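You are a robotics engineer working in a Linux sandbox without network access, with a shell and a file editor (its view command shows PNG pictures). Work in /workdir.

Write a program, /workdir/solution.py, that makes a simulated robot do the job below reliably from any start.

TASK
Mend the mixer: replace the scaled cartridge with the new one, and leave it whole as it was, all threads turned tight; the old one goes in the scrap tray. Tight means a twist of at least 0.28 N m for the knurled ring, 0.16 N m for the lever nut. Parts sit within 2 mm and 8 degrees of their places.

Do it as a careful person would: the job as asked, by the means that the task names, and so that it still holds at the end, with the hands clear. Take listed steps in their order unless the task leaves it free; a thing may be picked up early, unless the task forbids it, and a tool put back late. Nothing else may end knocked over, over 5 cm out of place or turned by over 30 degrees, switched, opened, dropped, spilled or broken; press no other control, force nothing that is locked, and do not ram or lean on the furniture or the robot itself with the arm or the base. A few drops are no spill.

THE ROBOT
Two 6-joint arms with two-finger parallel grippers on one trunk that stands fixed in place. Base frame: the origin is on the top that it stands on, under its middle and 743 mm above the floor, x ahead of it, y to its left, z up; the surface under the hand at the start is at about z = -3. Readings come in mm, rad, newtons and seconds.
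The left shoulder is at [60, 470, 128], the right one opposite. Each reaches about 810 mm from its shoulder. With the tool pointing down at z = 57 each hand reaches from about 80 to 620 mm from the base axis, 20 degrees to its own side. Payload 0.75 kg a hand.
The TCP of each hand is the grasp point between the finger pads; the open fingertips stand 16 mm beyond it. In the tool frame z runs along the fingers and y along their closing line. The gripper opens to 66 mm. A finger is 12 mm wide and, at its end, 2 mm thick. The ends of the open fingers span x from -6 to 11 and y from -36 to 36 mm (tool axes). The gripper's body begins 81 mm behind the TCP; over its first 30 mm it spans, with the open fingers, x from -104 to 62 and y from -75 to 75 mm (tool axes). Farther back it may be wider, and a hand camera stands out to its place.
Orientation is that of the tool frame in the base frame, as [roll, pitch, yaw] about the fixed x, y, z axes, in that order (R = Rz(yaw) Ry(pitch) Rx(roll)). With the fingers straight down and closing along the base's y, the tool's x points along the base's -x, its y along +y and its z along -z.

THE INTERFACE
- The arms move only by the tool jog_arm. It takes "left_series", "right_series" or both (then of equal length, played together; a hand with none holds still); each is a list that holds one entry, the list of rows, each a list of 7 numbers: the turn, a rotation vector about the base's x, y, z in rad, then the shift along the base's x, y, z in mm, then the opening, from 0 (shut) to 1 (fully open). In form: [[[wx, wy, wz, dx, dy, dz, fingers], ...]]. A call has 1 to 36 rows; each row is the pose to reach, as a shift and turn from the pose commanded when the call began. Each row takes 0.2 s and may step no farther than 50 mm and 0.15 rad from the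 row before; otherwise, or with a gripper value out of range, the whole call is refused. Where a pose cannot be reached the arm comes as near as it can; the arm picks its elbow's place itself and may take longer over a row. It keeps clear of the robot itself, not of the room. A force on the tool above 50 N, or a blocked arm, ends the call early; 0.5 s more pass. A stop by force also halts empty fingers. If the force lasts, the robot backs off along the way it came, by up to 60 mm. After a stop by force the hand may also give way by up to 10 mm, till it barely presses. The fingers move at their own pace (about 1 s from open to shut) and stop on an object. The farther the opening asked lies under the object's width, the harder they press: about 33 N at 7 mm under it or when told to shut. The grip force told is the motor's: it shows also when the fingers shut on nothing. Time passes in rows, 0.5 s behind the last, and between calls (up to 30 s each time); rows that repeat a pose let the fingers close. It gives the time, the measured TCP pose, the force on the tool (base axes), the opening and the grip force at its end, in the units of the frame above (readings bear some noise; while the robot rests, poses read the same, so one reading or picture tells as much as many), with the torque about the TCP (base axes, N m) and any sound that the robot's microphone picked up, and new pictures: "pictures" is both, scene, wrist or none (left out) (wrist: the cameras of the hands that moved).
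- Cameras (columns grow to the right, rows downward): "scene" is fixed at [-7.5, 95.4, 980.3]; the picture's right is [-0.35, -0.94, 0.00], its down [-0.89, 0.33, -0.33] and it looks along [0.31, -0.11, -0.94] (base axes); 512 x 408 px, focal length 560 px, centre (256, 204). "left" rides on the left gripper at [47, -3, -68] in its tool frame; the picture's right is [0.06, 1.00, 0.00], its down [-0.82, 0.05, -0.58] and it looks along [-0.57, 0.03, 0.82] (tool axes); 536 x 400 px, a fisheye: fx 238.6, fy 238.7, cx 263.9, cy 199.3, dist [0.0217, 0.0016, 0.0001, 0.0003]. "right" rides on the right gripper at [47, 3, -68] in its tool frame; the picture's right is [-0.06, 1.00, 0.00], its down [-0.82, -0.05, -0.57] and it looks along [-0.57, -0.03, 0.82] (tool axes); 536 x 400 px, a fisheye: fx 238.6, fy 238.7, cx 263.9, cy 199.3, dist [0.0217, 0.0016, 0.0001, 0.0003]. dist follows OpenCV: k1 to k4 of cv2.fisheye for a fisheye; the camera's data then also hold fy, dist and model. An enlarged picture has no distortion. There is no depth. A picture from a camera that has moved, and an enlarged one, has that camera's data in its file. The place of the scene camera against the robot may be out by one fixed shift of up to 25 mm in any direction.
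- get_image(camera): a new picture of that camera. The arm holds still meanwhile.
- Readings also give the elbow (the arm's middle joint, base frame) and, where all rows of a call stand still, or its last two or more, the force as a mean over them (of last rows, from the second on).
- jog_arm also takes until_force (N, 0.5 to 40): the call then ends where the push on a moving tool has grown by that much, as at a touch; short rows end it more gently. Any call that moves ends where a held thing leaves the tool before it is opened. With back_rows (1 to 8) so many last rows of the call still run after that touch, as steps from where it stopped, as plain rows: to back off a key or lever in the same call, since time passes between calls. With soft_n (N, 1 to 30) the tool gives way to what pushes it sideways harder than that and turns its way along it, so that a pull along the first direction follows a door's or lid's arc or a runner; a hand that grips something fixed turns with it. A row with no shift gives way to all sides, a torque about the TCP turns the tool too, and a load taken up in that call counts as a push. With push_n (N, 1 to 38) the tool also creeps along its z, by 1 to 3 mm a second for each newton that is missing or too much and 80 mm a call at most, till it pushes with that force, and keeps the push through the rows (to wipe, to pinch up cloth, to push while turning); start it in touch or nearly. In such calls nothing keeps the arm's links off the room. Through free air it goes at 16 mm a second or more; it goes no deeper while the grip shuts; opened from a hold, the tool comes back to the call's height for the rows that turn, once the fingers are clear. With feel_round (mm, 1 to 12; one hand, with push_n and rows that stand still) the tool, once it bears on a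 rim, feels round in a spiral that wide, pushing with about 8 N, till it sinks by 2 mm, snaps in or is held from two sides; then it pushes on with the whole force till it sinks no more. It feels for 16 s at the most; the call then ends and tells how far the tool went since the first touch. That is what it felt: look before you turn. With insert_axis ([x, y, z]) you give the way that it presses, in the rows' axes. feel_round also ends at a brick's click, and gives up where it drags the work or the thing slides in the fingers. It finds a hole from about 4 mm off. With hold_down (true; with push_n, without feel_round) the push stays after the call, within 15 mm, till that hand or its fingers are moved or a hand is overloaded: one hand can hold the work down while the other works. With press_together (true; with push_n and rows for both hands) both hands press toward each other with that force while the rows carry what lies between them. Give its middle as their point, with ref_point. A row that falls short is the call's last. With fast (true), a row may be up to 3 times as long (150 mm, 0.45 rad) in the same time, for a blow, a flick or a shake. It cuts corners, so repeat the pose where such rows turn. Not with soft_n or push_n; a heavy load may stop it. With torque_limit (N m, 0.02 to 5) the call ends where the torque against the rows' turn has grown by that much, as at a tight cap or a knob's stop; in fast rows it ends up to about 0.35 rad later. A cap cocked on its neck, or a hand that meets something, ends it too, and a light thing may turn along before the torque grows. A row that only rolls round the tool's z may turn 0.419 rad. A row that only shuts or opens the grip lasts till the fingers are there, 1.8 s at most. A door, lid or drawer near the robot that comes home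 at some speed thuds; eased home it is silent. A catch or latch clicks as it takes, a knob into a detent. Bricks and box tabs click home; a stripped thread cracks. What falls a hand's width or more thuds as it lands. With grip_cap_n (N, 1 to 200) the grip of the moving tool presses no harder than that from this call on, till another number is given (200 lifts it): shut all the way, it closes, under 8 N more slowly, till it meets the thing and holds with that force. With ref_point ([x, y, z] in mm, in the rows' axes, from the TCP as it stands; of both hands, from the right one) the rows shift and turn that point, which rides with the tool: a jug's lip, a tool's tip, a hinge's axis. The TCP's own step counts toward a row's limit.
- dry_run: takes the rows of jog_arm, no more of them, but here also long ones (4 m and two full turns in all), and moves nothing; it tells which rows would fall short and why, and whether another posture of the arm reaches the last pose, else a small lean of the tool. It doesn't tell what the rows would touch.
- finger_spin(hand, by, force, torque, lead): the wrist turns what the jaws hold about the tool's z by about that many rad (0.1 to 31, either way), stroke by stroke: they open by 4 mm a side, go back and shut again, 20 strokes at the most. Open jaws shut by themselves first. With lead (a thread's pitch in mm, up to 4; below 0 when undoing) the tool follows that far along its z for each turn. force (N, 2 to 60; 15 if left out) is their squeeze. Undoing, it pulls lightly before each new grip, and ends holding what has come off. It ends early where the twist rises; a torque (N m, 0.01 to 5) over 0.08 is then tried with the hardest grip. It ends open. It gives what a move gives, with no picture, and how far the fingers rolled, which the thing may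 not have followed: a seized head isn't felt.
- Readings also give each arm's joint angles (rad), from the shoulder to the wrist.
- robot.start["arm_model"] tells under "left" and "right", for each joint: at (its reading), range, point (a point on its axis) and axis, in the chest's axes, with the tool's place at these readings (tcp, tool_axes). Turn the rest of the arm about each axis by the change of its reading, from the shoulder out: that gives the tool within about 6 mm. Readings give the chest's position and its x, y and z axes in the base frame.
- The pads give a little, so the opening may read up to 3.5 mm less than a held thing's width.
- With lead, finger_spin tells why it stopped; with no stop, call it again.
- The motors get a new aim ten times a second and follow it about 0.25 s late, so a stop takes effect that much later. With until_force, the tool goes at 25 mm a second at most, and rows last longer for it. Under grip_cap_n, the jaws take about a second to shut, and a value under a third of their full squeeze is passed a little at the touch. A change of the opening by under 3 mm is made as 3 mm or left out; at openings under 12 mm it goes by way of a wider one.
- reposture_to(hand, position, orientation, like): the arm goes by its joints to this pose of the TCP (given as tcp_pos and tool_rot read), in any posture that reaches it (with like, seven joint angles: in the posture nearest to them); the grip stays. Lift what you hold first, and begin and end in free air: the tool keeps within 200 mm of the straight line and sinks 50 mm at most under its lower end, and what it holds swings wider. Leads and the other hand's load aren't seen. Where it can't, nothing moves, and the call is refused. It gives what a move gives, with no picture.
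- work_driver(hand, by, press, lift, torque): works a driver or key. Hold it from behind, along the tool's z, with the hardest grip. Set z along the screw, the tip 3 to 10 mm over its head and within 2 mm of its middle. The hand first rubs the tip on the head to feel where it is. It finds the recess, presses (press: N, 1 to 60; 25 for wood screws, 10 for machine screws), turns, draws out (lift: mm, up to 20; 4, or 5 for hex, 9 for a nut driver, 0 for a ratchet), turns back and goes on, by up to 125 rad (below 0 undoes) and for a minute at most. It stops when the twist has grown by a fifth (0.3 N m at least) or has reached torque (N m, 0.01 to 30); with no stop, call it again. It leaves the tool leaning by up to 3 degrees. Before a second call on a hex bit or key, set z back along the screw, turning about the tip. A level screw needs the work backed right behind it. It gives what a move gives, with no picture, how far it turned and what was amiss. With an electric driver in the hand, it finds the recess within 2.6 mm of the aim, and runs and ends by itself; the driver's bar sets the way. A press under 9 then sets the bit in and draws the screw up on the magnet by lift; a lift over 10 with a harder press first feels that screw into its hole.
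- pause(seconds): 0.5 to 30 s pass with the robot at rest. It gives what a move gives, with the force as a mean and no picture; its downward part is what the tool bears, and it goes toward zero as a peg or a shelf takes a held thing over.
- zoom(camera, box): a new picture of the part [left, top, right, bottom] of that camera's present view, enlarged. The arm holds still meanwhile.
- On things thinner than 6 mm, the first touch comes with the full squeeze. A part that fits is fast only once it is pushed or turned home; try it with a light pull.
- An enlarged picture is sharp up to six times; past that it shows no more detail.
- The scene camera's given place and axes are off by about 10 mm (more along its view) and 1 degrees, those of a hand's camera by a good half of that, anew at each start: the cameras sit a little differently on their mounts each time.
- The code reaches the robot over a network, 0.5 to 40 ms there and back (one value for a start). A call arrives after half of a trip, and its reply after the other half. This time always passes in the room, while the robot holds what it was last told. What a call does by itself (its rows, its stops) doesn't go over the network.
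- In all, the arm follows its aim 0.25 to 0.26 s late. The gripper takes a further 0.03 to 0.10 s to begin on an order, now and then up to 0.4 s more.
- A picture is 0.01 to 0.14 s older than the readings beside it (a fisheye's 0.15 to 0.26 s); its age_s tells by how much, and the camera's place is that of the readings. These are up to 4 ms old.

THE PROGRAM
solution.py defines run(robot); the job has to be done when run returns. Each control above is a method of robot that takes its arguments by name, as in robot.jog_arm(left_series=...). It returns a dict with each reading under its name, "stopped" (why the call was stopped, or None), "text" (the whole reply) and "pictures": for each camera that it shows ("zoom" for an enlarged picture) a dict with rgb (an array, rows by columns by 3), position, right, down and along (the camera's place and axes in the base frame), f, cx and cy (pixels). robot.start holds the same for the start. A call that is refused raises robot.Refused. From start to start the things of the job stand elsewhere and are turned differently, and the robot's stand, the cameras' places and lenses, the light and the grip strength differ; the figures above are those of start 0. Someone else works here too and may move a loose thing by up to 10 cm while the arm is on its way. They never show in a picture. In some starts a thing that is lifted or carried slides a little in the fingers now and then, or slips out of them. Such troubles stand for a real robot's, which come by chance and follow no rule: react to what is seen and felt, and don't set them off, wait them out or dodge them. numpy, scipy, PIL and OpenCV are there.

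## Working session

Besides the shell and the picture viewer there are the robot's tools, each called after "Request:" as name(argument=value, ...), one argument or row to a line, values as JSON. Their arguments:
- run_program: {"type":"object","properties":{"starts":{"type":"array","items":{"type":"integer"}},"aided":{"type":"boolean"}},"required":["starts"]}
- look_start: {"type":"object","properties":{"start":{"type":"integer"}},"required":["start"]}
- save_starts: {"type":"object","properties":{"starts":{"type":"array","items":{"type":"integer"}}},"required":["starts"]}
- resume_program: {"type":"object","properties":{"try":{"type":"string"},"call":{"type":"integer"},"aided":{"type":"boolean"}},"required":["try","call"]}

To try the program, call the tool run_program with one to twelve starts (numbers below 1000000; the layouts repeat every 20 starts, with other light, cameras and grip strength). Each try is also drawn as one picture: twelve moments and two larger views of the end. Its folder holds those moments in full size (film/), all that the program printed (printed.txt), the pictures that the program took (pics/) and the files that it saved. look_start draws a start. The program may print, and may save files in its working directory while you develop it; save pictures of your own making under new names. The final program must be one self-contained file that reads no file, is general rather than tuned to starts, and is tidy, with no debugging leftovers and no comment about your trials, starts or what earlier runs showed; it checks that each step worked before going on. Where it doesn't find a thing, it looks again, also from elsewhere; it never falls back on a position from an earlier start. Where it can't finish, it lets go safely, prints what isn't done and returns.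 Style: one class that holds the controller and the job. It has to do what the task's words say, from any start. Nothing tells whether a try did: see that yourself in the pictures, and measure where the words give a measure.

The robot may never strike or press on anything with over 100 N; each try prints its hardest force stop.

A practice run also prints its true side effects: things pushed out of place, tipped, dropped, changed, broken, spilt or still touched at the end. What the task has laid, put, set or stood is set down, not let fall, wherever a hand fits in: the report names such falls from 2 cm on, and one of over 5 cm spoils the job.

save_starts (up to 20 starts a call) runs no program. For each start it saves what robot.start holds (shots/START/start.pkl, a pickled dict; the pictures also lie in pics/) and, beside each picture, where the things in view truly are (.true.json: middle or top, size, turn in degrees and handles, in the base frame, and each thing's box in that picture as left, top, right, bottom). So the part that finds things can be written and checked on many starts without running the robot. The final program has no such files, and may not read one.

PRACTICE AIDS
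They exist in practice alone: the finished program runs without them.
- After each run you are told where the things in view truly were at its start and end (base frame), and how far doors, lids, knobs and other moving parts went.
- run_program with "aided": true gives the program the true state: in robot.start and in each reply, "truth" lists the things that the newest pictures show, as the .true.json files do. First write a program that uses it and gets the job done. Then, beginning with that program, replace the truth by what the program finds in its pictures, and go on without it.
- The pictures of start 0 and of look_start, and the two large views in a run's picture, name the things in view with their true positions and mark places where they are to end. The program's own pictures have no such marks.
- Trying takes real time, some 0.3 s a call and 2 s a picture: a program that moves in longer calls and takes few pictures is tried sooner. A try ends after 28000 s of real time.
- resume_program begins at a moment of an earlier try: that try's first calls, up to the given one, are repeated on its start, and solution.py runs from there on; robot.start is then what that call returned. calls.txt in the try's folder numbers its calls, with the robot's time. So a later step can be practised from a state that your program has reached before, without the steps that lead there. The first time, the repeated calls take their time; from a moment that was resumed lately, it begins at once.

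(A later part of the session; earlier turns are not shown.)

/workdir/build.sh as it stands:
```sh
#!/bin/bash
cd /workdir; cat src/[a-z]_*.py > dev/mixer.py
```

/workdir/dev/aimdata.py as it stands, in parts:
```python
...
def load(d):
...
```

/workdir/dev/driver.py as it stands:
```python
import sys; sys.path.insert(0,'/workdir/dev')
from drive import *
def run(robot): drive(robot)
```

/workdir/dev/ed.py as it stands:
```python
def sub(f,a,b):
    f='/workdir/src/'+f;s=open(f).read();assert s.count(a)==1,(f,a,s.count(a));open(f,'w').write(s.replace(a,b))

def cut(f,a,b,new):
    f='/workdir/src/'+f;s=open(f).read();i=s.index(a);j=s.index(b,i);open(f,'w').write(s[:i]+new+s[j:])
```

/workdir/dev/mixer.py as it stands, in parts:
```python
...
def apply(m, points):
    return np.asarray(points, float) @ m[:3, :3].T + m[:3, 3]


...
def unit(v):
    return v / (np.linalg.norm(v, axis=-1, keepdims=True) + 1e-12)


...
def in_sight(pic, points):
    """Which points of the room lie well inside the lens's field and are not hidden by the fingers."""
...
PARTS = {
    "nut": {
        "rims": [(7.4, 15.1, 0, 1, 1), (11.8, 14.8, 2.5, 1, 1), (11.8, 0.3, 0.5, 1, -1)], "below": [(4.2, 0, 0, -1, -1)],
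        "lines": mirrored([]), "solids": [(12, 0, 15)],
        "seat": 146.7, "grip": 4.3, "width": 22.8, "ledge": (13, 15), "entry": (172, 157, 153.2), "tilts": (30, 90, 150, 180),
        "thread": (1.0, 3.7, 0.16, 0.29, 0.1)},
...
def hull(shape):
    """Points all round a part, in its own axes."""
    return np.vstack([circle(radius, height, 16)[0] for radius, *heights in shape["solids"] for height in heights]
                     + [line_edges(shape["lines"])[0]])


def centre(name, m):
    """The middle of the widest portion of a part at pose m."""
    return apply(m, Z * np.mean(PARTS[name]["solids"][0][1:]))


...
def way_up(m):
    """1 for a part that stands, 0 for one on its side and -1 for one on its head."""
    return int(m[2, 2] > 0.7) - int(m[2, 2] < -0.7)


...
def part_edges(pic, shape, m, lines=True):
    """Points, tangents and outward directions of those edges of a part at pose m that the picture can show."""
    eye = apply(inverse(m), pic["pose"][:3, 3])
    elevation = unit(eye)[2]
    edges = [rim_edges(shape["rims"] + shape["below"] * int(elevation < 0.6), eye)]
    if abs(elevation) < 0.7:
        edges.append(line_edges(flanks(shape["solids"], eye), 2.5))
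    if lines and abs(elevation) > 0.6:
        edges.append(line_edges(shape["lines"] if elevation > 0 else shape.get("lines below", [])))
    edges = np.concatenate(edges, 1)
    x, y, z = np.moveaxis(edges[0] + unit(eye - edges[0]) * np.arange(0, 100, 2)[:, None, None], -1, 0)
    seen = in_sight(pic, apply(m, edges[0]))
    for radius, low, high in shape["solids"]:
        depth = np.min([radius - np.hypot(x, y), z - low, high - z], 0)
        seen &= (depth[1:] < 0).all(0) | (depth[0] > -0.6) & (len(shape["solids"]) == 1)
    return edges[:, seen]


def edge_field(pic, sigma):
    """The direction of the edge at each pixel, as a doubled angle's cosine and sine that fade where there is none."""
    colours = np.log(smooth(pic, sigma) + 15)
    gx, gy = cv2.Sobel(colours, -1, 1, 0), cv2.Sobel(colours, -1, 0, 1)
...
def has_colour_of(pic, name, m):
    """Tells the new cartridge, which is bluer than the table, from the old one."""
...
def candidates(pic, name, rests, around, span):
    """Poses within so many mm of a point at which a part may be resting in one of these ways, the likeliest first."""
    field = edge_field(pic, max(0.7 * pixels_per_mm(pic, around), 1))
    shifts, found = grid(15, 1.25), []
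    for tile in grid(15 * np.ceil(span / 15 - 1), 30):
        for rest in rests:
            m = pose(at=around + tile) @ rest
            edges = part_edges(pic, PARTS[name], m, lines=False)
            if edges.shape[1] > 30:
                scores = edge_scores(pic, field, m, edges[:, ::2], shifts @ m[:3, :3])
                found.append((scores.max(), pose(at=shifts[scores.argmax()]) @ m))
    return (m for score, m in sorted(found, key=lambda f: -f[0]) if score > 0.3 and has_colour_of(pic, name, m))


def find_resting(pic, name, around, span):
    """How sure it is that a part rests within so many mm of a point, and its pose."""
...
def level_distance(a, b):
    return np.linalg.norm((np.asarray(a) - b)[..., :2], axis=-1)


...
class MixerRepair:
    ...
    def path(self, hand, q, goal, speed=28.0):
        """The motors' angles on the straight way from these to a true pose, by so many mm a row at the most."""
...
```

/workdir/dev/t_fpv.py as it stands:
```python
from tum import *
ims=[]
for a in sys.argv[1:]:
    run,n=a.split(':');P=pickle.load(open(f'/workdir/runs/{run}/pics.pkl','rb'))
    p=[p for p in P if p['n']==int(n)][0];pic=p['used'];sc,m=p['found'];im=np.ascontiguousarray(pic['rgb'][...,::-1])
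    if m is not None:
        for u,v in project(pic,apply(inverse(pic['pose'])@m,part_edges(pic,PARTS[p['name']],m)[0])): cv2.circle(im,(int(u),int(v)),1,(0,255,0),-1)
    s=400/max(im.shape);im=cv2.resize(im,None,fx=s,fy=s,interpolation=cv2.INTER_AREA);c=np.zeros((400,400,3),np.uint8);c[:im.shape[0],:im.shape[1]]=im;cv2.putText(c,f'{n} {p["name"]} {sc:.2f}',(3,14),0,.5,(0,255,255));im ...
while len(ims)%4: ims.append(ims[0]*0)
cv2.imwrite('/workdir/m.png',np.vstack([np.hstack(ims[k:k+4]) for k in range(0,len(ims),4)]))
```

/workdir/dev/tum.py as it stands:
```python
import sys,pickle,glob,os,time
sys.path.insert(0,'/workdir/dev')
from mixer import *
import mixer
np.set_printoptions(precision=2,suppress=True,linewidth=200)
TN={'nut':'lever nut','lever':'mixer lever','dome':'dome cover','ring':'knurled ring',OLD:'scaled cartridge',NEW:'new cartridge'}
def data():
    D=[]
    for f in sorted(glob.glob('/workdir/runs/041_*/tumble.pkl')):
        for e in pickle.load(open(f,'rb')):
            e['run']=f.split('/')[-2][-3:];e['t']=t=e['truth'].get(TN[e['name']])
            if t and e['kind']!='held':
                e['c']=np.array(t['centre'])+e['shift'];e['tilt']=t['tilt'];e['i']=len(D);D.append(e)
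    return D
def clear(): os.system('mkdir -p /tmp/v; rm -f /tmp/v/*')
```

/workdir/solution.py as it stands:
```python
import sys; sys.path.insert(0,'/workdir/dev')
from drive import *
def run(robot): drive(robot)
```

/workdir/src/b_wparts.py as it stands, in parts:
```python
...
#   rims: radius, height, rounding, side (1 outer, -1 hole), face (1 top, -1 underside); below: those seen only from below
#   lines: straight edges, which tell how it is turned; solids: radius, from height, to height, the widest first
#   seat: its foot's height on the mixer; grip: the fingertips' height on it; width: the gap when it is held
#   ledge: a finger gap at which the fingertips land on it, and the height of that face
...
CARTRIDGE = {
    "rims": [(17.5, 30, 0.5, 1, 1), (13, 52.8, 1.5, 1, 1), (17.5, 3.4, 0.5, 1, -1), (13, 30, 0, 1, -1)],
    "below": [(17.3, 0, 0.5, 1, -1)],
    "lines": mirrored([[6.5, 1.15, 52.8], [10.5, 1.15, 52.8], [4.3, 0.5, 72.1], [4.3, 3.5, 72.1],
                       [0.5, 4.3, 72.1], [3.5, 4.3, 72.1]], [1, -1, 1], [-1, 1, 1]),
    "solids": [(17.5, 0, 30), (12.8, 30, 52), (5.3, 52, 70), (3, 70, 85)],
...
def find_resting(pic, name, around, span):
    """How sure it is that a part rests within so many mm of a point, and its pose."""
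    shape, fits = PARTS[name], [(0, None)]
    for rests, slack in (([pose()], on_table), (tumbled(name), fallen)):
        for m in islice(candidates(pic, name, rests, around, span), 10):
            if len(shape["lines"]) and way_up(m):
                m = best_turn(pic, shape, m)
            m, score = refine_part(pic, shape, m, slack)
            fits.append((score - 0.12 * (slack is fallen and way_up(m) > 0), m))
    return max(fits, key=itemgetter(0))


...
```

View /workdir/m.png

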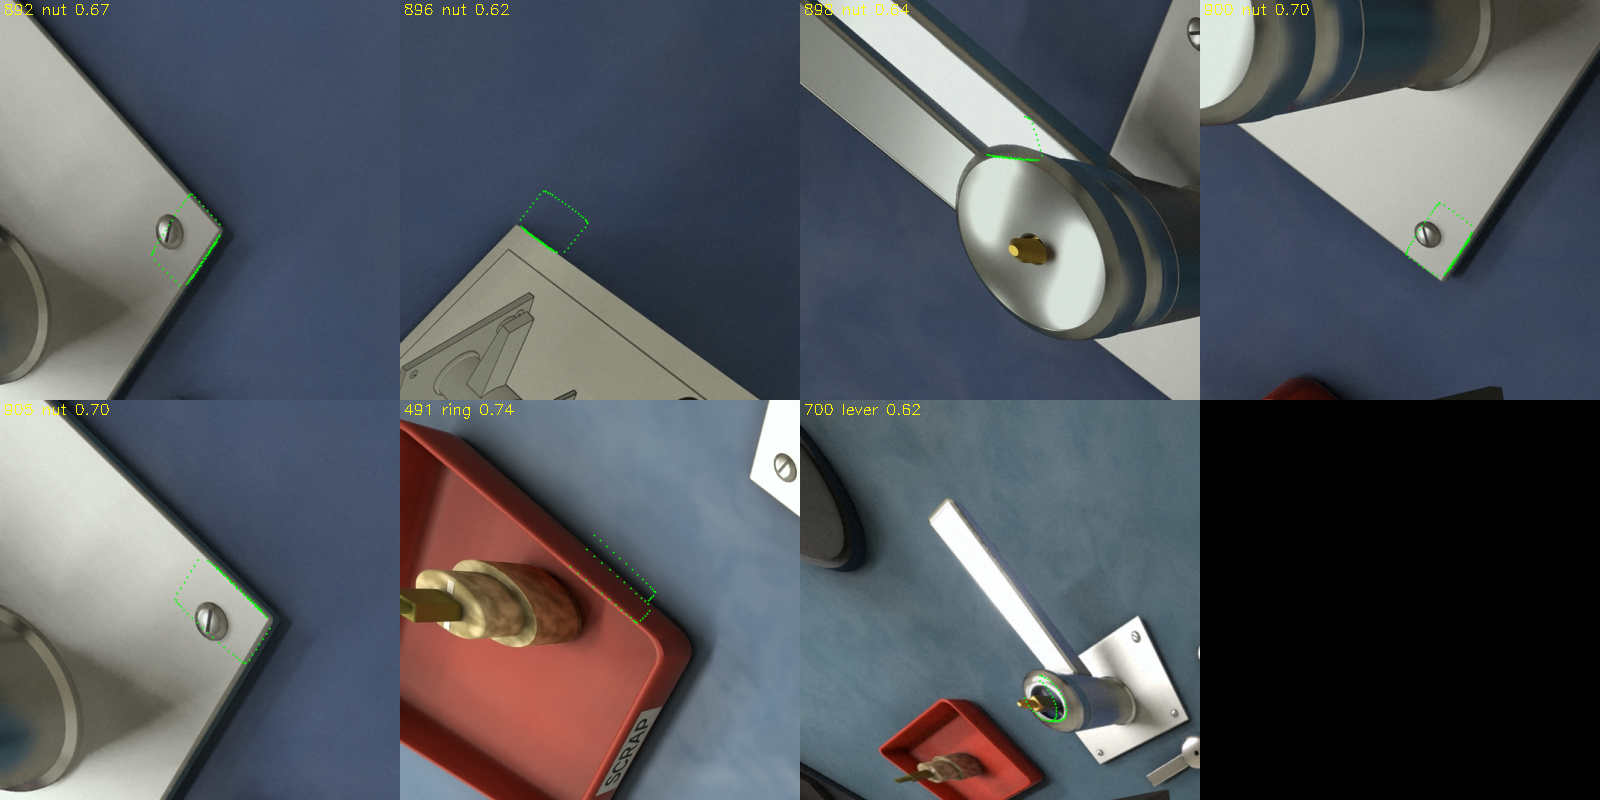

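```bash
cd /workdir && cat dev/t_tum.py | head -40; cat dev/t_reg.py; cp dev/mixer.py dev/mixer_050.py; PYTHONPATH=dev python3 - <<'E'
from ed import sub,cut
sub('src/b_wparts.py','''        seen &= (depth[1:] < 0).all(0) | (depth[0] > -0.6) & (len(shape["solids"]) == 1)
    return edges[:, seen]
''','''        seen &= (depth[1:] < 0).all(0) | (depth[0] > -0.6) & (len(shape["solids"]) == 1)
    edges = edges[:, seen]
    if abs(elevation) < 0.4:
        across = np.cross(edges[0], unit(eye))
        edges = edges[:, ~np.triu(np.linalg.norm(across[:, None] - across, axis=2) < 0.7, 1).any(0)]
    return edges
''')
sub('src/b_wparts.py','''    return (m for score, m in sorted(found, key=lambda f: -f[0]) if score > 0.3 and has_colour_of(pic, name, m))''',
'''    return (m for score, m in sorted(found, key=itemgetter(0), reverse=True)
            if score > 0.3 and in_sight(pic, apply(m, hull(PARTS[name]))).mean() > 0.3 and has_colour_of(pic, name, m))''')
E
./build.sh; cd dev; cat > t_fp2.py <<'E'
from tum import *
from multiprocessing import Pool
def one(p):
    sc,m=find_resting(p['used'],p['name'],p['around'],p['span']);s0,m0=p['found']
    return p['tag'],p['n'],p['name'],round(s0,2),'->',round(sc,2),m is not None and (way_up(m),part_edges(p['used'],PARTS[p['name']],m).shape[1],round(level_distance(centre(p['name'],m),centre(p['name'],m0))))
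if __name__=='__main__':
    L=[]
    for d in sorted(sum((glob.glob(f'/workdir/runs/{a}*') for a in sys.argv[1:]),[])):
        if not os.path.exists(d+'/pics.pkl'): continue
        for p in pickle.load(open(d+'/pics.pkl','rb')):
            if 'used' in p and isinstance(p['found'][0],float) and p['found'][0]>.58 and way_up(p['found'][1])==0: L.append(dict(p,tag=d[-12:]))
    for r in Pool(2).imap(one,L): print(*r)
E
time python3 t_fp2.py 04 050
```

```text
from tum import *
from multiprocessing import Pool
D=data();H={'nut':15,'dome':21,'ring':18}
def cen(name,m):
    return apply(m,[-32,0,11] if name=='lever' else Z*H.get(name,87)/2)
def draw(pic,name,m,f):
    im=np.ascontiguousarray(pic['rgb'][...,::-1])
    if m is not None:
        for p in project(pic,apply(inverse(pic['pose'])@m,part_edges(pic,PARTS[name],m)[0])): cv2.circle(im,(int(p[0]*8),int(p[1]*8)),10,(0,0,255),-1,cv2.LINE_AA,3)
    cv2.imwrite(f'/tmp/v/{f}.png',im)
def one(e):
    name,pic=e['name'],e['pic'];c=e['c'].copy();t=time.time()
    span=15 if e['kind']=='near' else 30
    if name=='lever' or 'cart' in name: span=45
    sc,m=find_resting(pic,name,np.r_[c[:2],e['floor']],span);draw(pic,name,m,e['i'])
    err=np.nan if m is None else level_distance(cen(name,m),c);tl=np.nan if m is None else np.degrees(np.arccos(np.clip(m[2,2],-1,1)))
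    return e['i'],name,e['kind'],e['tilt'],tl,sc,err,time.time()-t
if __name__=='__main__':
    cv2.setNumThreads(1);clear();R=Pool(2).map(one,[e for e in D if e['kind']!='wide' and (len(sys.argv)<2 or any(a in e['name'] for a in sys.argv[1:]))],1)
    for name in TN:
        for r in [r for r in R if r[1]==name]:
            if r[2]=='far': print(f"\n{name[:5]} {r[3]:3} #{r[0]}",end=': ')
            print(f"{r[4]:.0f}/{r[5]:.2f}/{r[6]:.0f}",end='  ')
    print('\nmax time',max(r[7] for r in R))
from tum import *
import re
from multiprocessing import Pool
def one(d):
    P={p['n']:p['pic'] for p in pickle.load(open(d+'/pics.pkl','rb'))};out=[]
    for l in open(d+'/log.txt'):
        if m:=re.search(r'\[(\d+)\] look_for \w+ (.*?) \[(.*?)\] (\d+) -> (.*)',l):
            around=np.array(m[3].split(),float);sc,p=find_resting(P[int(m[1])],m[2],around,int(m[4]))
            out.append((d[-3:],int(m[1]),m[2],int(m[4]),'None' not in m[5],sc,None if p is None else round(np.degrees(np.arccos(np.clip(p[2,2],-1,1))))))
    return out
if __name__=='__main__':
    cv2.setNumThreads(1);R=sum(Pool(2).map(one,sorted(glob.glob('/workdir/runs/040_*')),1),[])
    for name in PARTS:
        r=[x for x in R if x[2]==name and x[4]]
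        if r: print(name,len(r),np.percentile([x[5] for x in r],[0,10,50]),'tilted',[(x[0],x[1],round(x[5],2),x[6]) for x in r if x[6]])
        print('   negatives',[(round(float(x[5]),2),x[6]) for x in R if x[2]==name and not x[4]])
042_start504 478 nut 0.9 -> 0.9 (0, 22, 0)
042_start504 484 old cartridge 0.73 -> 0.73 (0, 148, 0)
042_start504 490 new cartridge 0.78 -> 0.78 (0, 173, 0)
042_start504 796 nut 0.79 -> 0.79 (0, 74, 0)
042_start504 803 nut 0.65 -> 0.65 (0, 94, 0)
042_start504 819 nut 0.75 -> 0.75 (0, 50, 0)
042_start504 836 nut 0.82 -> 0.82 (0, 34, 0)
042_start504 873 nut 0.71 -> 0.71 (0, 71, 0)
042_start504 875 nut 0.72 -> 0.72 (0, 74, 0)
042_start504 899 old cartridge 0.73 -> 0.73 (0, 174, 0)
042_start504 903 old cartridge 0.7 -> 0.7 (0, 174, 0)
042_start504 928 old cartridge 0.65 -> 0.65 (0, 148, 0)
042_start504 934 old cartridge 0.69 -> 0.69 (0, 59, 0)
042_start504 936 old cartridge 0.69 -> 0.69 (0, 150, 0)
042_start504 972 old cartridge 0.76 -> 0.76 (0, 49, 0)
042_start504 1005 old cartridge 0.83 -> 0.83 (0, 48, 0)
042_start504 1052 old cartridge 0.68 -> 0.68 (0, 74, 0)
042_start504 1131 old cartridge 0.85 -> 0.85 (0, 67, 0)
042_start504 1206 old cartridge 0.59 -> 0.59 (0, 52, 0)
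042_start504 1245 old cartridge 0.9 -> 0.9 (0, 35, 0)
042_start504 1252 new cartridge 0.76 -> 0.76 (0, 142, 0)
042_start504 1256 new cartridge 0.76 -> 0.76 (0, 139, 0)
042_start504 1280 new cartridge 0.75 -> 0.75 (0, 173, 0)
042_start504 1307 new cartridge 0.75 -> 0.75 (0, 150, 0)
042_start504 1317 new cartridge 0.76 -> 0.76 (0, 146, 0)
042_start504 1354 new cartridge 0.78 -> 0.78 (0, 139, 0)
042_start504 1359 new cartridge 0.76 -> 0.76 (0, 138, 0)
042_start504 1383 new cartridge 0.74 -> 0.74 (0, 171, 0)
042_start504 1387 new cartridge 0.74 -> 0.74 (0, 171, 0)
042_start504 1410 new cartridge 0.75 -> 0.75 (0, 150, 0)
042_start504 1418 new cartridge 0.76 -> 0.76 (0, 148, 0)
043_start509 578 old cartridge 0.7 -> 0.7 (0, 152, 0)
043_start509 582 old cartridge 0.64 -> 0.64 (0, 149, 0)
043_start509 587 old cartridge 0.74 -> 0.74 (0, 181, 0)
043_start509 589 old cartridge 0.73 -> 0.73 (0, 179, 0)
043_start509 616 old cartridge 0.6 -> 0.6 (0, 38, 0)
043_start509 623 old cartridge 0.6 -> 0.6 (0, 57, 0)
043_start509 628 old cartridge 0.61 -> 0.61 (0, 109, 0)
043_start509 636 old cartridge 0.6 -> 0.6 (0, 109, 0)
043_start509 641 old cartridge 0.69 -> 0.69 (0, 172, 0)
043_start509 643 old cartridge 0.69 -> 0.69 (0, 172, 0)
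043_start509 663 old cartridge 0.63 -> 0.63 (0, 154, 0)
043_start509 671 old cartridge 0.63 -> 0.63 (0, 153, 0)
043_start509 676 old cartridge 0.61 -> 0.61 (0, 155, 0)
043_start509 678 old cartridge 0.61 -> 0.61 (0, 153, 0)
043_start509 761 new cartridge 0.71 -> 0.71 (0, 148, 0)
043_start509 763 new cartridge 0.71 -> 0.71 (0, 149, 0)
043_start509 766 new cartridge 0.67 -> 0.67 (0, 171, 0)
043_start509 768 new cartridge 0.68 -> 0.68 (0, 169, 0)
043_start509 791 new cartridge 0.66 -> 0.66 (0, 180, 0)
043_start509 795 new cartridge 0.63 -> 0.63 (0, 147, 0)
043_start509 798 new cartridge 0.71 -> 0.71 (0, 171, 0)
043_start509 800 new cartridge 0.7 -> 0.7 (0, 171, 0)
043_start509 816 new cartridge 0.58 -> 0.58 (0, 54, 0)
043_start509 864 old cartridge 0.66 -> 0.66 (0, 175, 0)
043_start509 867 old cartridge 0.72 -> 0.72 (0, 142, 0)
044_start511 483 ring 0.59 -> 0.59 (0, 58, 0)
044_start511 639 ring 0.65 -> 0.65 (0, 43, 0)
044_start511 652 ring 0.77 -> 0.77 (0, 32, 0)
045_start519 474 nut 0.71 -> 0.71 (0, 94, 0)
045_start519 478 nut 0.7 -> 0.7 (0, 94, 0)
045_start519 480 nut 0.67 -> 0.67 (0, 94, 0)
045_start519 487 nut 0.59 -> 0.59 (0, 94, 0)
045_start519 489 nut 0.59 -> 0.59 (0, 94, 0)
045_start519 491 nut 0.64 -> 0.64 (0, 94, 0)
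045_start519 497 nut 0.59 -> 0.59 (0, 94, 0)
045_start519 499 nut 0.63 -> 0.63 (0, 94, 0)
045_start519 515 nut 0.71 -> 0.71 (0, 94, 0)
045_start519 517 nut 0.81 -> 0.81 (0, 74, 0)
045_start519 519 nut 0.68 -> 0.68 (0, 94, 0)
045_start519 521 nut 0.61 -> 0.61 (0, 94, 0)
045_start519 523 nut 0.65 -> 0.65 (0, 94, 0)
045_start519 525 nut 0.64 -> 0.64 (0, 94, 0)
045_start519 528 nut 0.7 -> 0.7 (0, 94, 0)
045_start519 532 nut 0.69 -> 0.69 (0, 94, 0)
045_start519 534 nut 0.61 -> 0.61 (0, 94, 0)
045_start519 536 nut 0.58 -> 0.58 (0, 94, 0)
045_start519 538 nut 0.8 -> 0.8 (0, 94, 0)
045_start519 543 nut 0.94 -> 0.94 (0, 46, 0)
045_start519 547 nut 0.69 -> 0.69 (0, 73, 0)
045_start519 565 nut 0.6 -> 0.6 (0, 94, 0)
045_start519 571 nut 0.62 -> 0.62 (0, 93, 0)
045_start519 573 nut 0.63 -> 0.63 (0, 94, 0)
045_start519 578 nut 0.64 -> 0.64 (0, 94, 0)
045_start519 580 nut 0.62 -> 0.62 (0, 94, 0)
045_start519 593 nut 0.66 -> 0.66 (0, 54, 0)
045_start519 611 nut 0.58 -> 0.58 (0, 94, 0)
045_start519 613 nut 0.66 -> 0.66 (0, 94, 0)
045_start519 615 nut 0.62 -> 0.62 (0, 94, 0)
045_start519 617 nut 0.66 -> 0.66 (0, 94, 0)
045_start519 620 nut 0.63 -> 0.63 (0, 93, 0)
045_start519 622 nut 0.63 -> 0.63 (0, 94, 0)
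045_start519 631 nut 0.78 -> 0.78 (0, 94, 0)
045_start519 635 nut 0.66 -> 0.66 (0, 94, 0)
045_start519 637 nut 0.6 -> 0.6 (0, 94, 0)
045_start519 639 nut 0.78 -> 0.78 (0, 94, 0)
045_start519 642 nut 0.76 -> 0.76 (0, 94, 0)
045_start519 648 nut 0.75 -> 0.75 (0, 94, 0)
045_start519 687 nut 0.82 -> 0.82 (0, 74, 0)
045_start519 691 nut 0.66 -> 0.66 (0, 94, 0)
045_start519 693 nut 0.84 -> 0.84 (0, 62, 0)
045_start519 695 nut 0.85 -> 0.85 (0, 94, 0)
045_start519 697 nut 0.61 -> 0.61 (0, 94, 0)
045_start519 700 nut 0.78 -> 0.78 (0, 94, 0)
045_start519 702 nut 0.68 -> 0.68 (0, 94, 0)
045_start519 704 nut 0.63 -> 0.63 (0, 94, 0)
045_start519 706 nut 0.86 -> 0.86 (0, 94, 0)
045_start519 708 nut 0.59 -> 0.59 (0, 112, 0)
046_start506 532 nut 0.78 -> 0.78 (0, 90, 0)
046_start506 534 nut 0.62 -> 0.62 (0, 94, 0)
046_start506 536 nut 0.68 -> 0.68 (0, 113, 0)
046_start506 547 nut 0.6 -> 0.6 (0, 94, 0)
046_start506 549 nut 0.85 -> 0.85 (0, 94, 0)
046_start506 563 nut 0.67 -> 0.67 (0, 94, 0)
046_start506 565 nut 0.6 -> 0.6 (0, 94, 0)
046_start506 568 nut 0.72 -> 0.72 (0, 94, 0)
046_start506 573 nut 0.76 -> 0.76 (0, 94, 0)
046_start506 575 nut 0.71 -> 0.71 (0, 94, 0)
046_start506 579 nut 0.75 -> 0.75 (0, 94, 0)
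046_start506 581 nut 0.78 -> 0.78 (0, 94, 0)
046_start506 583 nut 0.68 -> 0.68 (0, 75, 0)
046_start506 588 nut 0.67 -> 0.67 (0, 94, 0)
046_start506 590 nut 0.63 -> 0.63 (0, 92, 0)
046_start506 592 nut 0.61 -> 0.61 (0, 89, 0)
046_start506 603 nut 0.61 -> 0.61 (0, 47, 0)
046_start506 605 nut 0.59 -> 0.59 (0, 94, 0)
046_start506 609 nut 0.59 -> 0.59 (0, 94, 0)
046_start506 617 nut 0.68 -> 0.68 (0, 94, 0)
046_start506 619 nut 0.64 -> 0.64 (0, 94, 0)
046_start506 621 nut 0.68 -> 0.68 (0, 94, 0)
046_start506 623 nut 0.69 -> 0.69 (0, 94, 0)
046_start506 625 nut 0.67 -> 0.67 (0, 93, 0)
046_start506 630 nut 0.71 -> 0.71 (0, 94, 0)
046_start506 632 nut 0.62 -> 0.62 (0, 94, 0)
046_start506 634 nut 0.99 -> 0.99 (0, 28, 0)
046_start506 638 nut 0.64 -> 0.64 (0, 94, 0)
046_start506 647 nut 0.78 -> 0.78 (0, 80, 0)
046_start506 651 nut 0.61 -> 0.61 (0, 94, 0)
046_start506 653 nut 0.69 -> 0.69 (0, 94, 0)
046_start506 658 nut 0.99 -> 0.99 (0, 46, 0)
046_start506 683 new cartridge 0.73 -> 0.73 (0, 177, 0)
046_start506 687 new cartridge 0.72 -> 0.72 (0, 177, 0)
046_start506 690 new cartridge 0.8 -> 0.8 (0, 176, 0)
046_start506 692 new cartridge 0.8 -> 0.8 (0, 177, 0)
046_start506 700 ring 0.68 -> 0.68 (0, 26, 0)
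046_start506 702 ring 0.63 -> 0.63 (0, 48, 0)
046_start506 704 ring 0.6 -> 0.6 (0, 32, 0)
046_start506 815 new cartridge 0.81 -> 0.81 (0, 145, 0)
046_start506 856 new cartridge 0.71 -> 0.71 (0, 134, 0)
046_start506 863 new cartridge 0.75 -> 0.75 (0, 175, 0)
046_start506 867 new cartridge 0.81 -> 0.81 (0, 173, 0)
047_start519 474 nut 0.75 -> 0.75 (0, 94, 0)
047_start519 478 nut 0.77 -> 0.77 (0, 94, 0)
047_start519 482 nut 0.65 -> 0.65 (0, 94, 0)
047_start519 497 nut 0.59 -> 0.59 (0, 72, 0)
047_start519 499 nut 0.71 -> 0.71 (0, 94, 0)
047_start519 501 nut 0.67 -> 0.67 (0, 93, 0)
047_start519 503 nut 0.61 -> 0.61 (0, 94, 0)
047_start519 505 nut 0.59 -> 0.59 (0, 112, 0)
047_start519 515 nut 0.71 -> 0.71 (0, 94, 0)
047_start519 519 nut 0.62 -> 0.62 (0, 94, 0)
047_start519 521 nut 0.62 -> 0.62 (0, 94, 0)
047_start519 523 nut 0.62 -> 0.62 (0, 94, 0)
047_start519 526 nut 0.59 -> 0.59 (0, 94, 0)
047_start519 528 nut 0.62 -> 0.62 (0, 94, 0)
047_start519 533 nut 0.7 -> 0.7 (0, 52, 0)
047_start519 535 nut 0.88 -> 0.88 (0, 43, 0)
047_start519 541 nut 0.62 -> 0.62 (0, 94, 0)
047_start519 543 nut 0.62 -> 0.62 (0, 94, 0)
047_start519 553 nut 0.6 -> 0.6 (0, 94, 0)
047_start519 557 nut 0.58 -> 0.58 (0, 94, 0)
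047_start519 561 nut 0.58 -> 0.58 (0, 94, 0)
047_start519 566 nut 0.66 -> 0.66 (0, 112, 0)
047_start519 568 nut 0.63 -> 0.63 (0, 112, 0)
047_start519 570 nut 0.63 -> 0.63 (0, 112, 0)
047_start519 572 nut 0.66 -> 0.66 (0, 112, 0)
047_start519 585 nut 0.63 -> 0.63 (0, 94, 0)
047_start519 592 nut 0.79 -> 0.79 (0, 45, 0)
047_start519 601 nut 0.59 -> 0.59 (0, 94, 0)
047_start519 603 nut 0.64 -> 0.64 (0, 93, 0)
047_start519 607 nut 0.67 -> 0.67 (0, 94, 0)
047_start519 609 nut 0.65 -> 0.65 (0, 93, 0)
047_start519 614 nut 0.62 -> 0.62 (0, 94, 0)
047_start519 620 nut 0.65 -> 0.65 (0, 94, 0)
047_start519 622 nut 0.63 -> 0.63 (0, 94, 0)
047_start519 624 nut 0.75 -> 0.75 (0, 112, 0)
047_start519 636 nut 0.6 -> 0.6 (0, 94, 0)
047_start519 638 nut 0.73 -> 0.73 (0, 88, 0)
047_start519 640 nut 0.69 -> 0.69 (0, 93, 0)
047_start519 642 nut 0.65 -> 0.65 (0, 94, 0)
047_start519 649 nut 0.59 -> 0.59 (0, 94, 0)
047_start519 651 nut 0.6 -> 0.6 (0, 94, 0)
047_start519 660 nut 0.71 -> 0.71 (0, 79, 0)
047_start519 707 nut 0.62 -> 0.62 (0, 94, 0)
050_start606 96 new cartridge 0.77 -> 0.77 (0, 69, 0)
050_start606 98 new cartridge 0.69 -> 0.69 (0, 55, 0)
050_start606 892 nut 0.67 -> 0.67 (0, 94, 0)
050_start606 894 nut 0.67 -> 0.67 (0, 94, 0)
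050_start606 896 nut 0.62 -> 0.62 (0, 94, 0)
050_start606 898 nut 0.64 -> 0.64 (0, 71, 0)
050_start606 900 nut 0.7 -> 0.7 (0, 94, 0)
050_start606 905 nut 0.7 -> 0.7 (0, 94, 0)
050_start606 907 nut 0.71 -> 0.71 (0, 94, 0)
050_start606 909 nut 0.64 -> 0.64 (0, 94, 0)
050_start610 491 ring 0.74 -> 0.74 (0, 47, 0)
050_start610 500 ring 0.94 -> 0.94 (0, 62, 0)
050_start610 514 ring 0.58 -> 0.58 (0, 111, 0)Traceback (most recent call last):
  File "<stdin>", line 2, in <module>
  File "/workdir/dev/ed.py", line 2, in sub
    f='/workdir/src/'+f;s=open(f).read();assert s.count(a)==1,(f,a,s.count(a));open(f,'w').write(s.replace(a,b))
                          ~~~~^^^
FileNotFoundError: [Errno 2] No such file or directory: '/workdir/src/src/b_wparts.py'

real	2m20.527s
user	4m32.471s
sys	0m1.479s
```

```bash
cd /workdir && PYTHONPATH=dev python3 - <<'E'
from ed import sub,cut
sub('b_wparts.py','''        seen &= (depth[1:] < 0).all(0) | (depth[0] > -0.6) & (len(shape["solids"]) == 1)
    return edges[:, seen]
''','''        seen &= (depth[1:] < 0).all(0) | (depth[0] > -0.6) & (len(shape["solids"]) == 1)
    edges = edges[:, seen]
    if abs(elevation) < 0.4:
        across = np.cross(edges[0], unit(eye))
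        edges = edges[:, ~np.triu(np.linalg.norm(across[:, None] - across, axis=2) < 0.7, 1).any(0)]
    return edges
''')
sub('b_wparts.py','''    return (m for score, m in sorted(found, key=lambda f: -f[0]) if score > 0.3 and has_colour_of(pic, name, m))''',
'''    return (m for score, m in sorted(found, key=itemgetter(0), reverse=True)
            if score > 0.3 and in_sight(pic, apply(m, hull(PARTS[name]))).mean() > 0.3 and has_colour_of(pic, name, m))''')
E
./build.sh; cd dev; sed -i 's/    for r in Pool(2).imap(one,L): print(\*r)/    R=Pool(2).map(one,L,1);pickle.dump(R,open("fp.pkl","wb"))\n    for n in PARTS: print(n,sum(r[2]==n for r in R),*[f"{r[0][:3]}:{r[1]}:{r[3]}>{r[5]}\/{r[6][1]}" for r in R if r[2]==n and r[5]>.6 and (abs(r[3]-r[5])>.02 or "cart" not in n)])/' t_fp2.py; python3 t_fp2.py 04 050; python3 t_fpv.py 050_start610:500; grep -A22 "> search left ring" ../runs/050_start610/log.txt | cut -c1-130
```

```text
nut 139 042:796:0.79>0.76/47 042:803:0.65>0.67/50 042:836:0.82>0.74/34 045:474:0.71>0.68/63 045:478:0.7>0.68/61 045:487:0.59>0.64/67 045:489:0.59>0.64/67 045:517:0.81>0.72/46 045:523:0.65>0.61/73 045:525:0.64>0.63/59 045:538:0.8>0.65/56 045:543:0.94>0.91/28 045:565:0.6>0.64/67 045:631:0.78>0.63/58 045:639:0.78>0.74/58 045:642:0.76>0.64/50 045:648:0.75>0.77/62 045:687:0.82>0.74/61 045:693:0.84>0.71/35 045:695:0.85>0.76/46 045:700:0.78>0.77/45 045:706:0.86>0.76/45 046:532:0.78>0.82/28 046:536:0.68>0.77/51 046:549:0.85>0.84/45 046:568:0.72>0.62/49 046:573:0.76>0.64/50 046:575:0.71>0.63/66 046:581:0.78>0.7/49 046:588:0.67>0.69/67 046:617:0.68>0.77/46 046:630:0.71>0.67/58 046:647:0.78>0.66/33 046:658:0.99>0.98/23 047:474:0.75>0.75/61 047:478:0.77>0.78/60 047:519:0.62>0.61/58 047:553:0.6>0.64/65 047:557:0.58>0.64/65 047:561:0.58>0.62/65 047:566:0.66>0.75/80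 047:568:0.63>0.74/81 047:570:0.63>0.72/81 047:572:0.66>0.75/80 047:624:0.75>0.69/62
lever 0
dome 0
ring 9 044:639:0.65>0.65/43 044:652:0.77>0.63/23 046:700:0.68>0.67/39 050:491:0.74>0.66/55 050:500:0.94>0.94/62
old cartridge 28 042:972:0.76>0.68/75 043:582:0.64>0.62/148 043:643:0.69>0.72/163 043:671:0.63>0.61/148
new cartridge 31 042:490:0.78>0.8/164 042:1280:0.75>0.77/161 042:1307:0.75>0.78/147 042:1383:0.74>0.77/160 042:1387:0.74>0.77/150 042:1410:0.75>0.77/146 043:766:0.67>0.7/162 043:768:0.68>0.72/160 043:795:0.63>0.68/150 046:815:0.81>0.86/140 046:856:0.71>0.73/126
 > search left ring
  [487] look_for left ring [374.4  92.4  -7.1]@-0/0 30 -> (0.96, [374.8  93.5  -7.1]@0/0) 
  [489] look_for left ring [505.6 173.6  10.9]@-0/180 30 -> (0.47, [507.4 173.3  12.3]@-136/160) 
  [491] look_for left ring [189.4  22.4  10.9]@-0/180 30 -> (0.74, [167.9  56.3  12.5]@-88/62) 
  [493] look_for left ring [286.4 136.4  13.2]@105/90 30 -> (0.47, [278.3 170.5  12.9]@26/94) 
  [495] look_for left ring [360.6   1.1  -7.1]@-0/0 30 -> (0, None) 
  [497] look_for left ring [429.3 105.1  13.2]@60/90 30 -> (0.52, [402.3 148.6   8.1]@-2/73) 
  [500] look_for left ring [374.8  93.5  -7.1]@0/0 15 -> (0.94, [377.1  81.2   4.6]@101/58) 
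  [506] look_for left ring [373.7  93.1  -7.1]@-0/0 30 -> (0.94, [373.8  93.7  -7.1]@0/0) 
  [508] look_for left ring [181.2  41.7  13.2]@90/90 30 -> (0.40, [182.   25.3  13.1]@91/88) 
  [510] look_for left ring [230.1  23.1  13.2]@180/90 30 -> (0.50, [205.1  17.1   9.9]@2/87) 
  [512] look_for left ring [123.2  40.9  13.2]@105/90 30 -> (0.51, [116.6  19.4  13.2]@91/98) 
  [514] look_for left ring [151.2  41.7  13.2]@90/90 30 -> (0.58, [142.7  20.8  13.5]@92/99) 
  [516] look_for left ring [212.  125.9  13.2]@105/90 30 -> (0.58, [202.9 152.3  21.6]@-166/93) 
  [519] look_for left ring [373.8  93.7  -7.1]@0/0 15 -> (0.95, [374.   93.6  -7.1]@0/0) 
 [519] search left ring -> None 
[519] pick left ring -> False 
> pick left ring
 [519] best_grasp left ring [374.   93.6  -7.1]@0/0 -> (-0.63, 0) 
 [523] look_for left ring [374.   93.6  -7.1]@0/0 15 -> (0.93, [374.8  93.8  -7.1]@-0/0) 
 [527] look_for left ring [374.8  93.8  -7.1]@-0/0 15 -> (0.93, [375.2  93.8  -7.1]@-0/0) 
 [531] grip left ring [375.2  93.8  -7.1]@-0/0 -> True tip [ 115.7 -159.7    9.3] tilt [ 0.  -0.2] yaw -49.7 gap 40.0 grip 31.9 F 
[533] pick left ring -> True 
```

View /workdir/m.png

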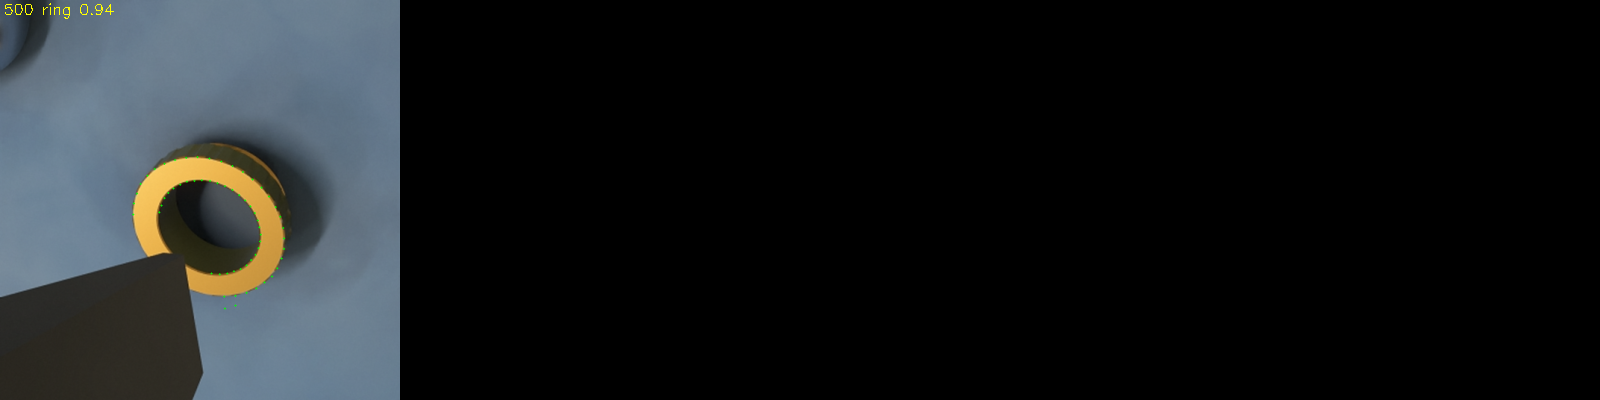

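```bash
cd /workdir && PYTHONPATH=dev python3 - <<'E'
from ed import sub,cut
sub('b_wparts.py','''    shape, fits = PARTS[name], [(0, None)]
''','''    shape, fits = PARTS[name], [(0, None)]
    handicap = {1: 0.12, 0: 0.04 * (shape is not CARTRIDGE), -1: 0}
''')
sub('b_wparts.py','''score - 0.12 * (slack is fallen and way_up(m) > 0), m))''','''score - handicap[way_up(m)] * (slack is fallen), m))''')
sub('b_wparts.py','''#   lines: straight edges, which tell how it is turned; solids: radius, from height, to height, the widest first
''','''#   lines, lines below: straight edges, which tell how it is turned; solids: radius, from height, to height, the widest first
''')
E
./build.sh; cp dev/driver.py solution.py
```

```text
(no output)
```

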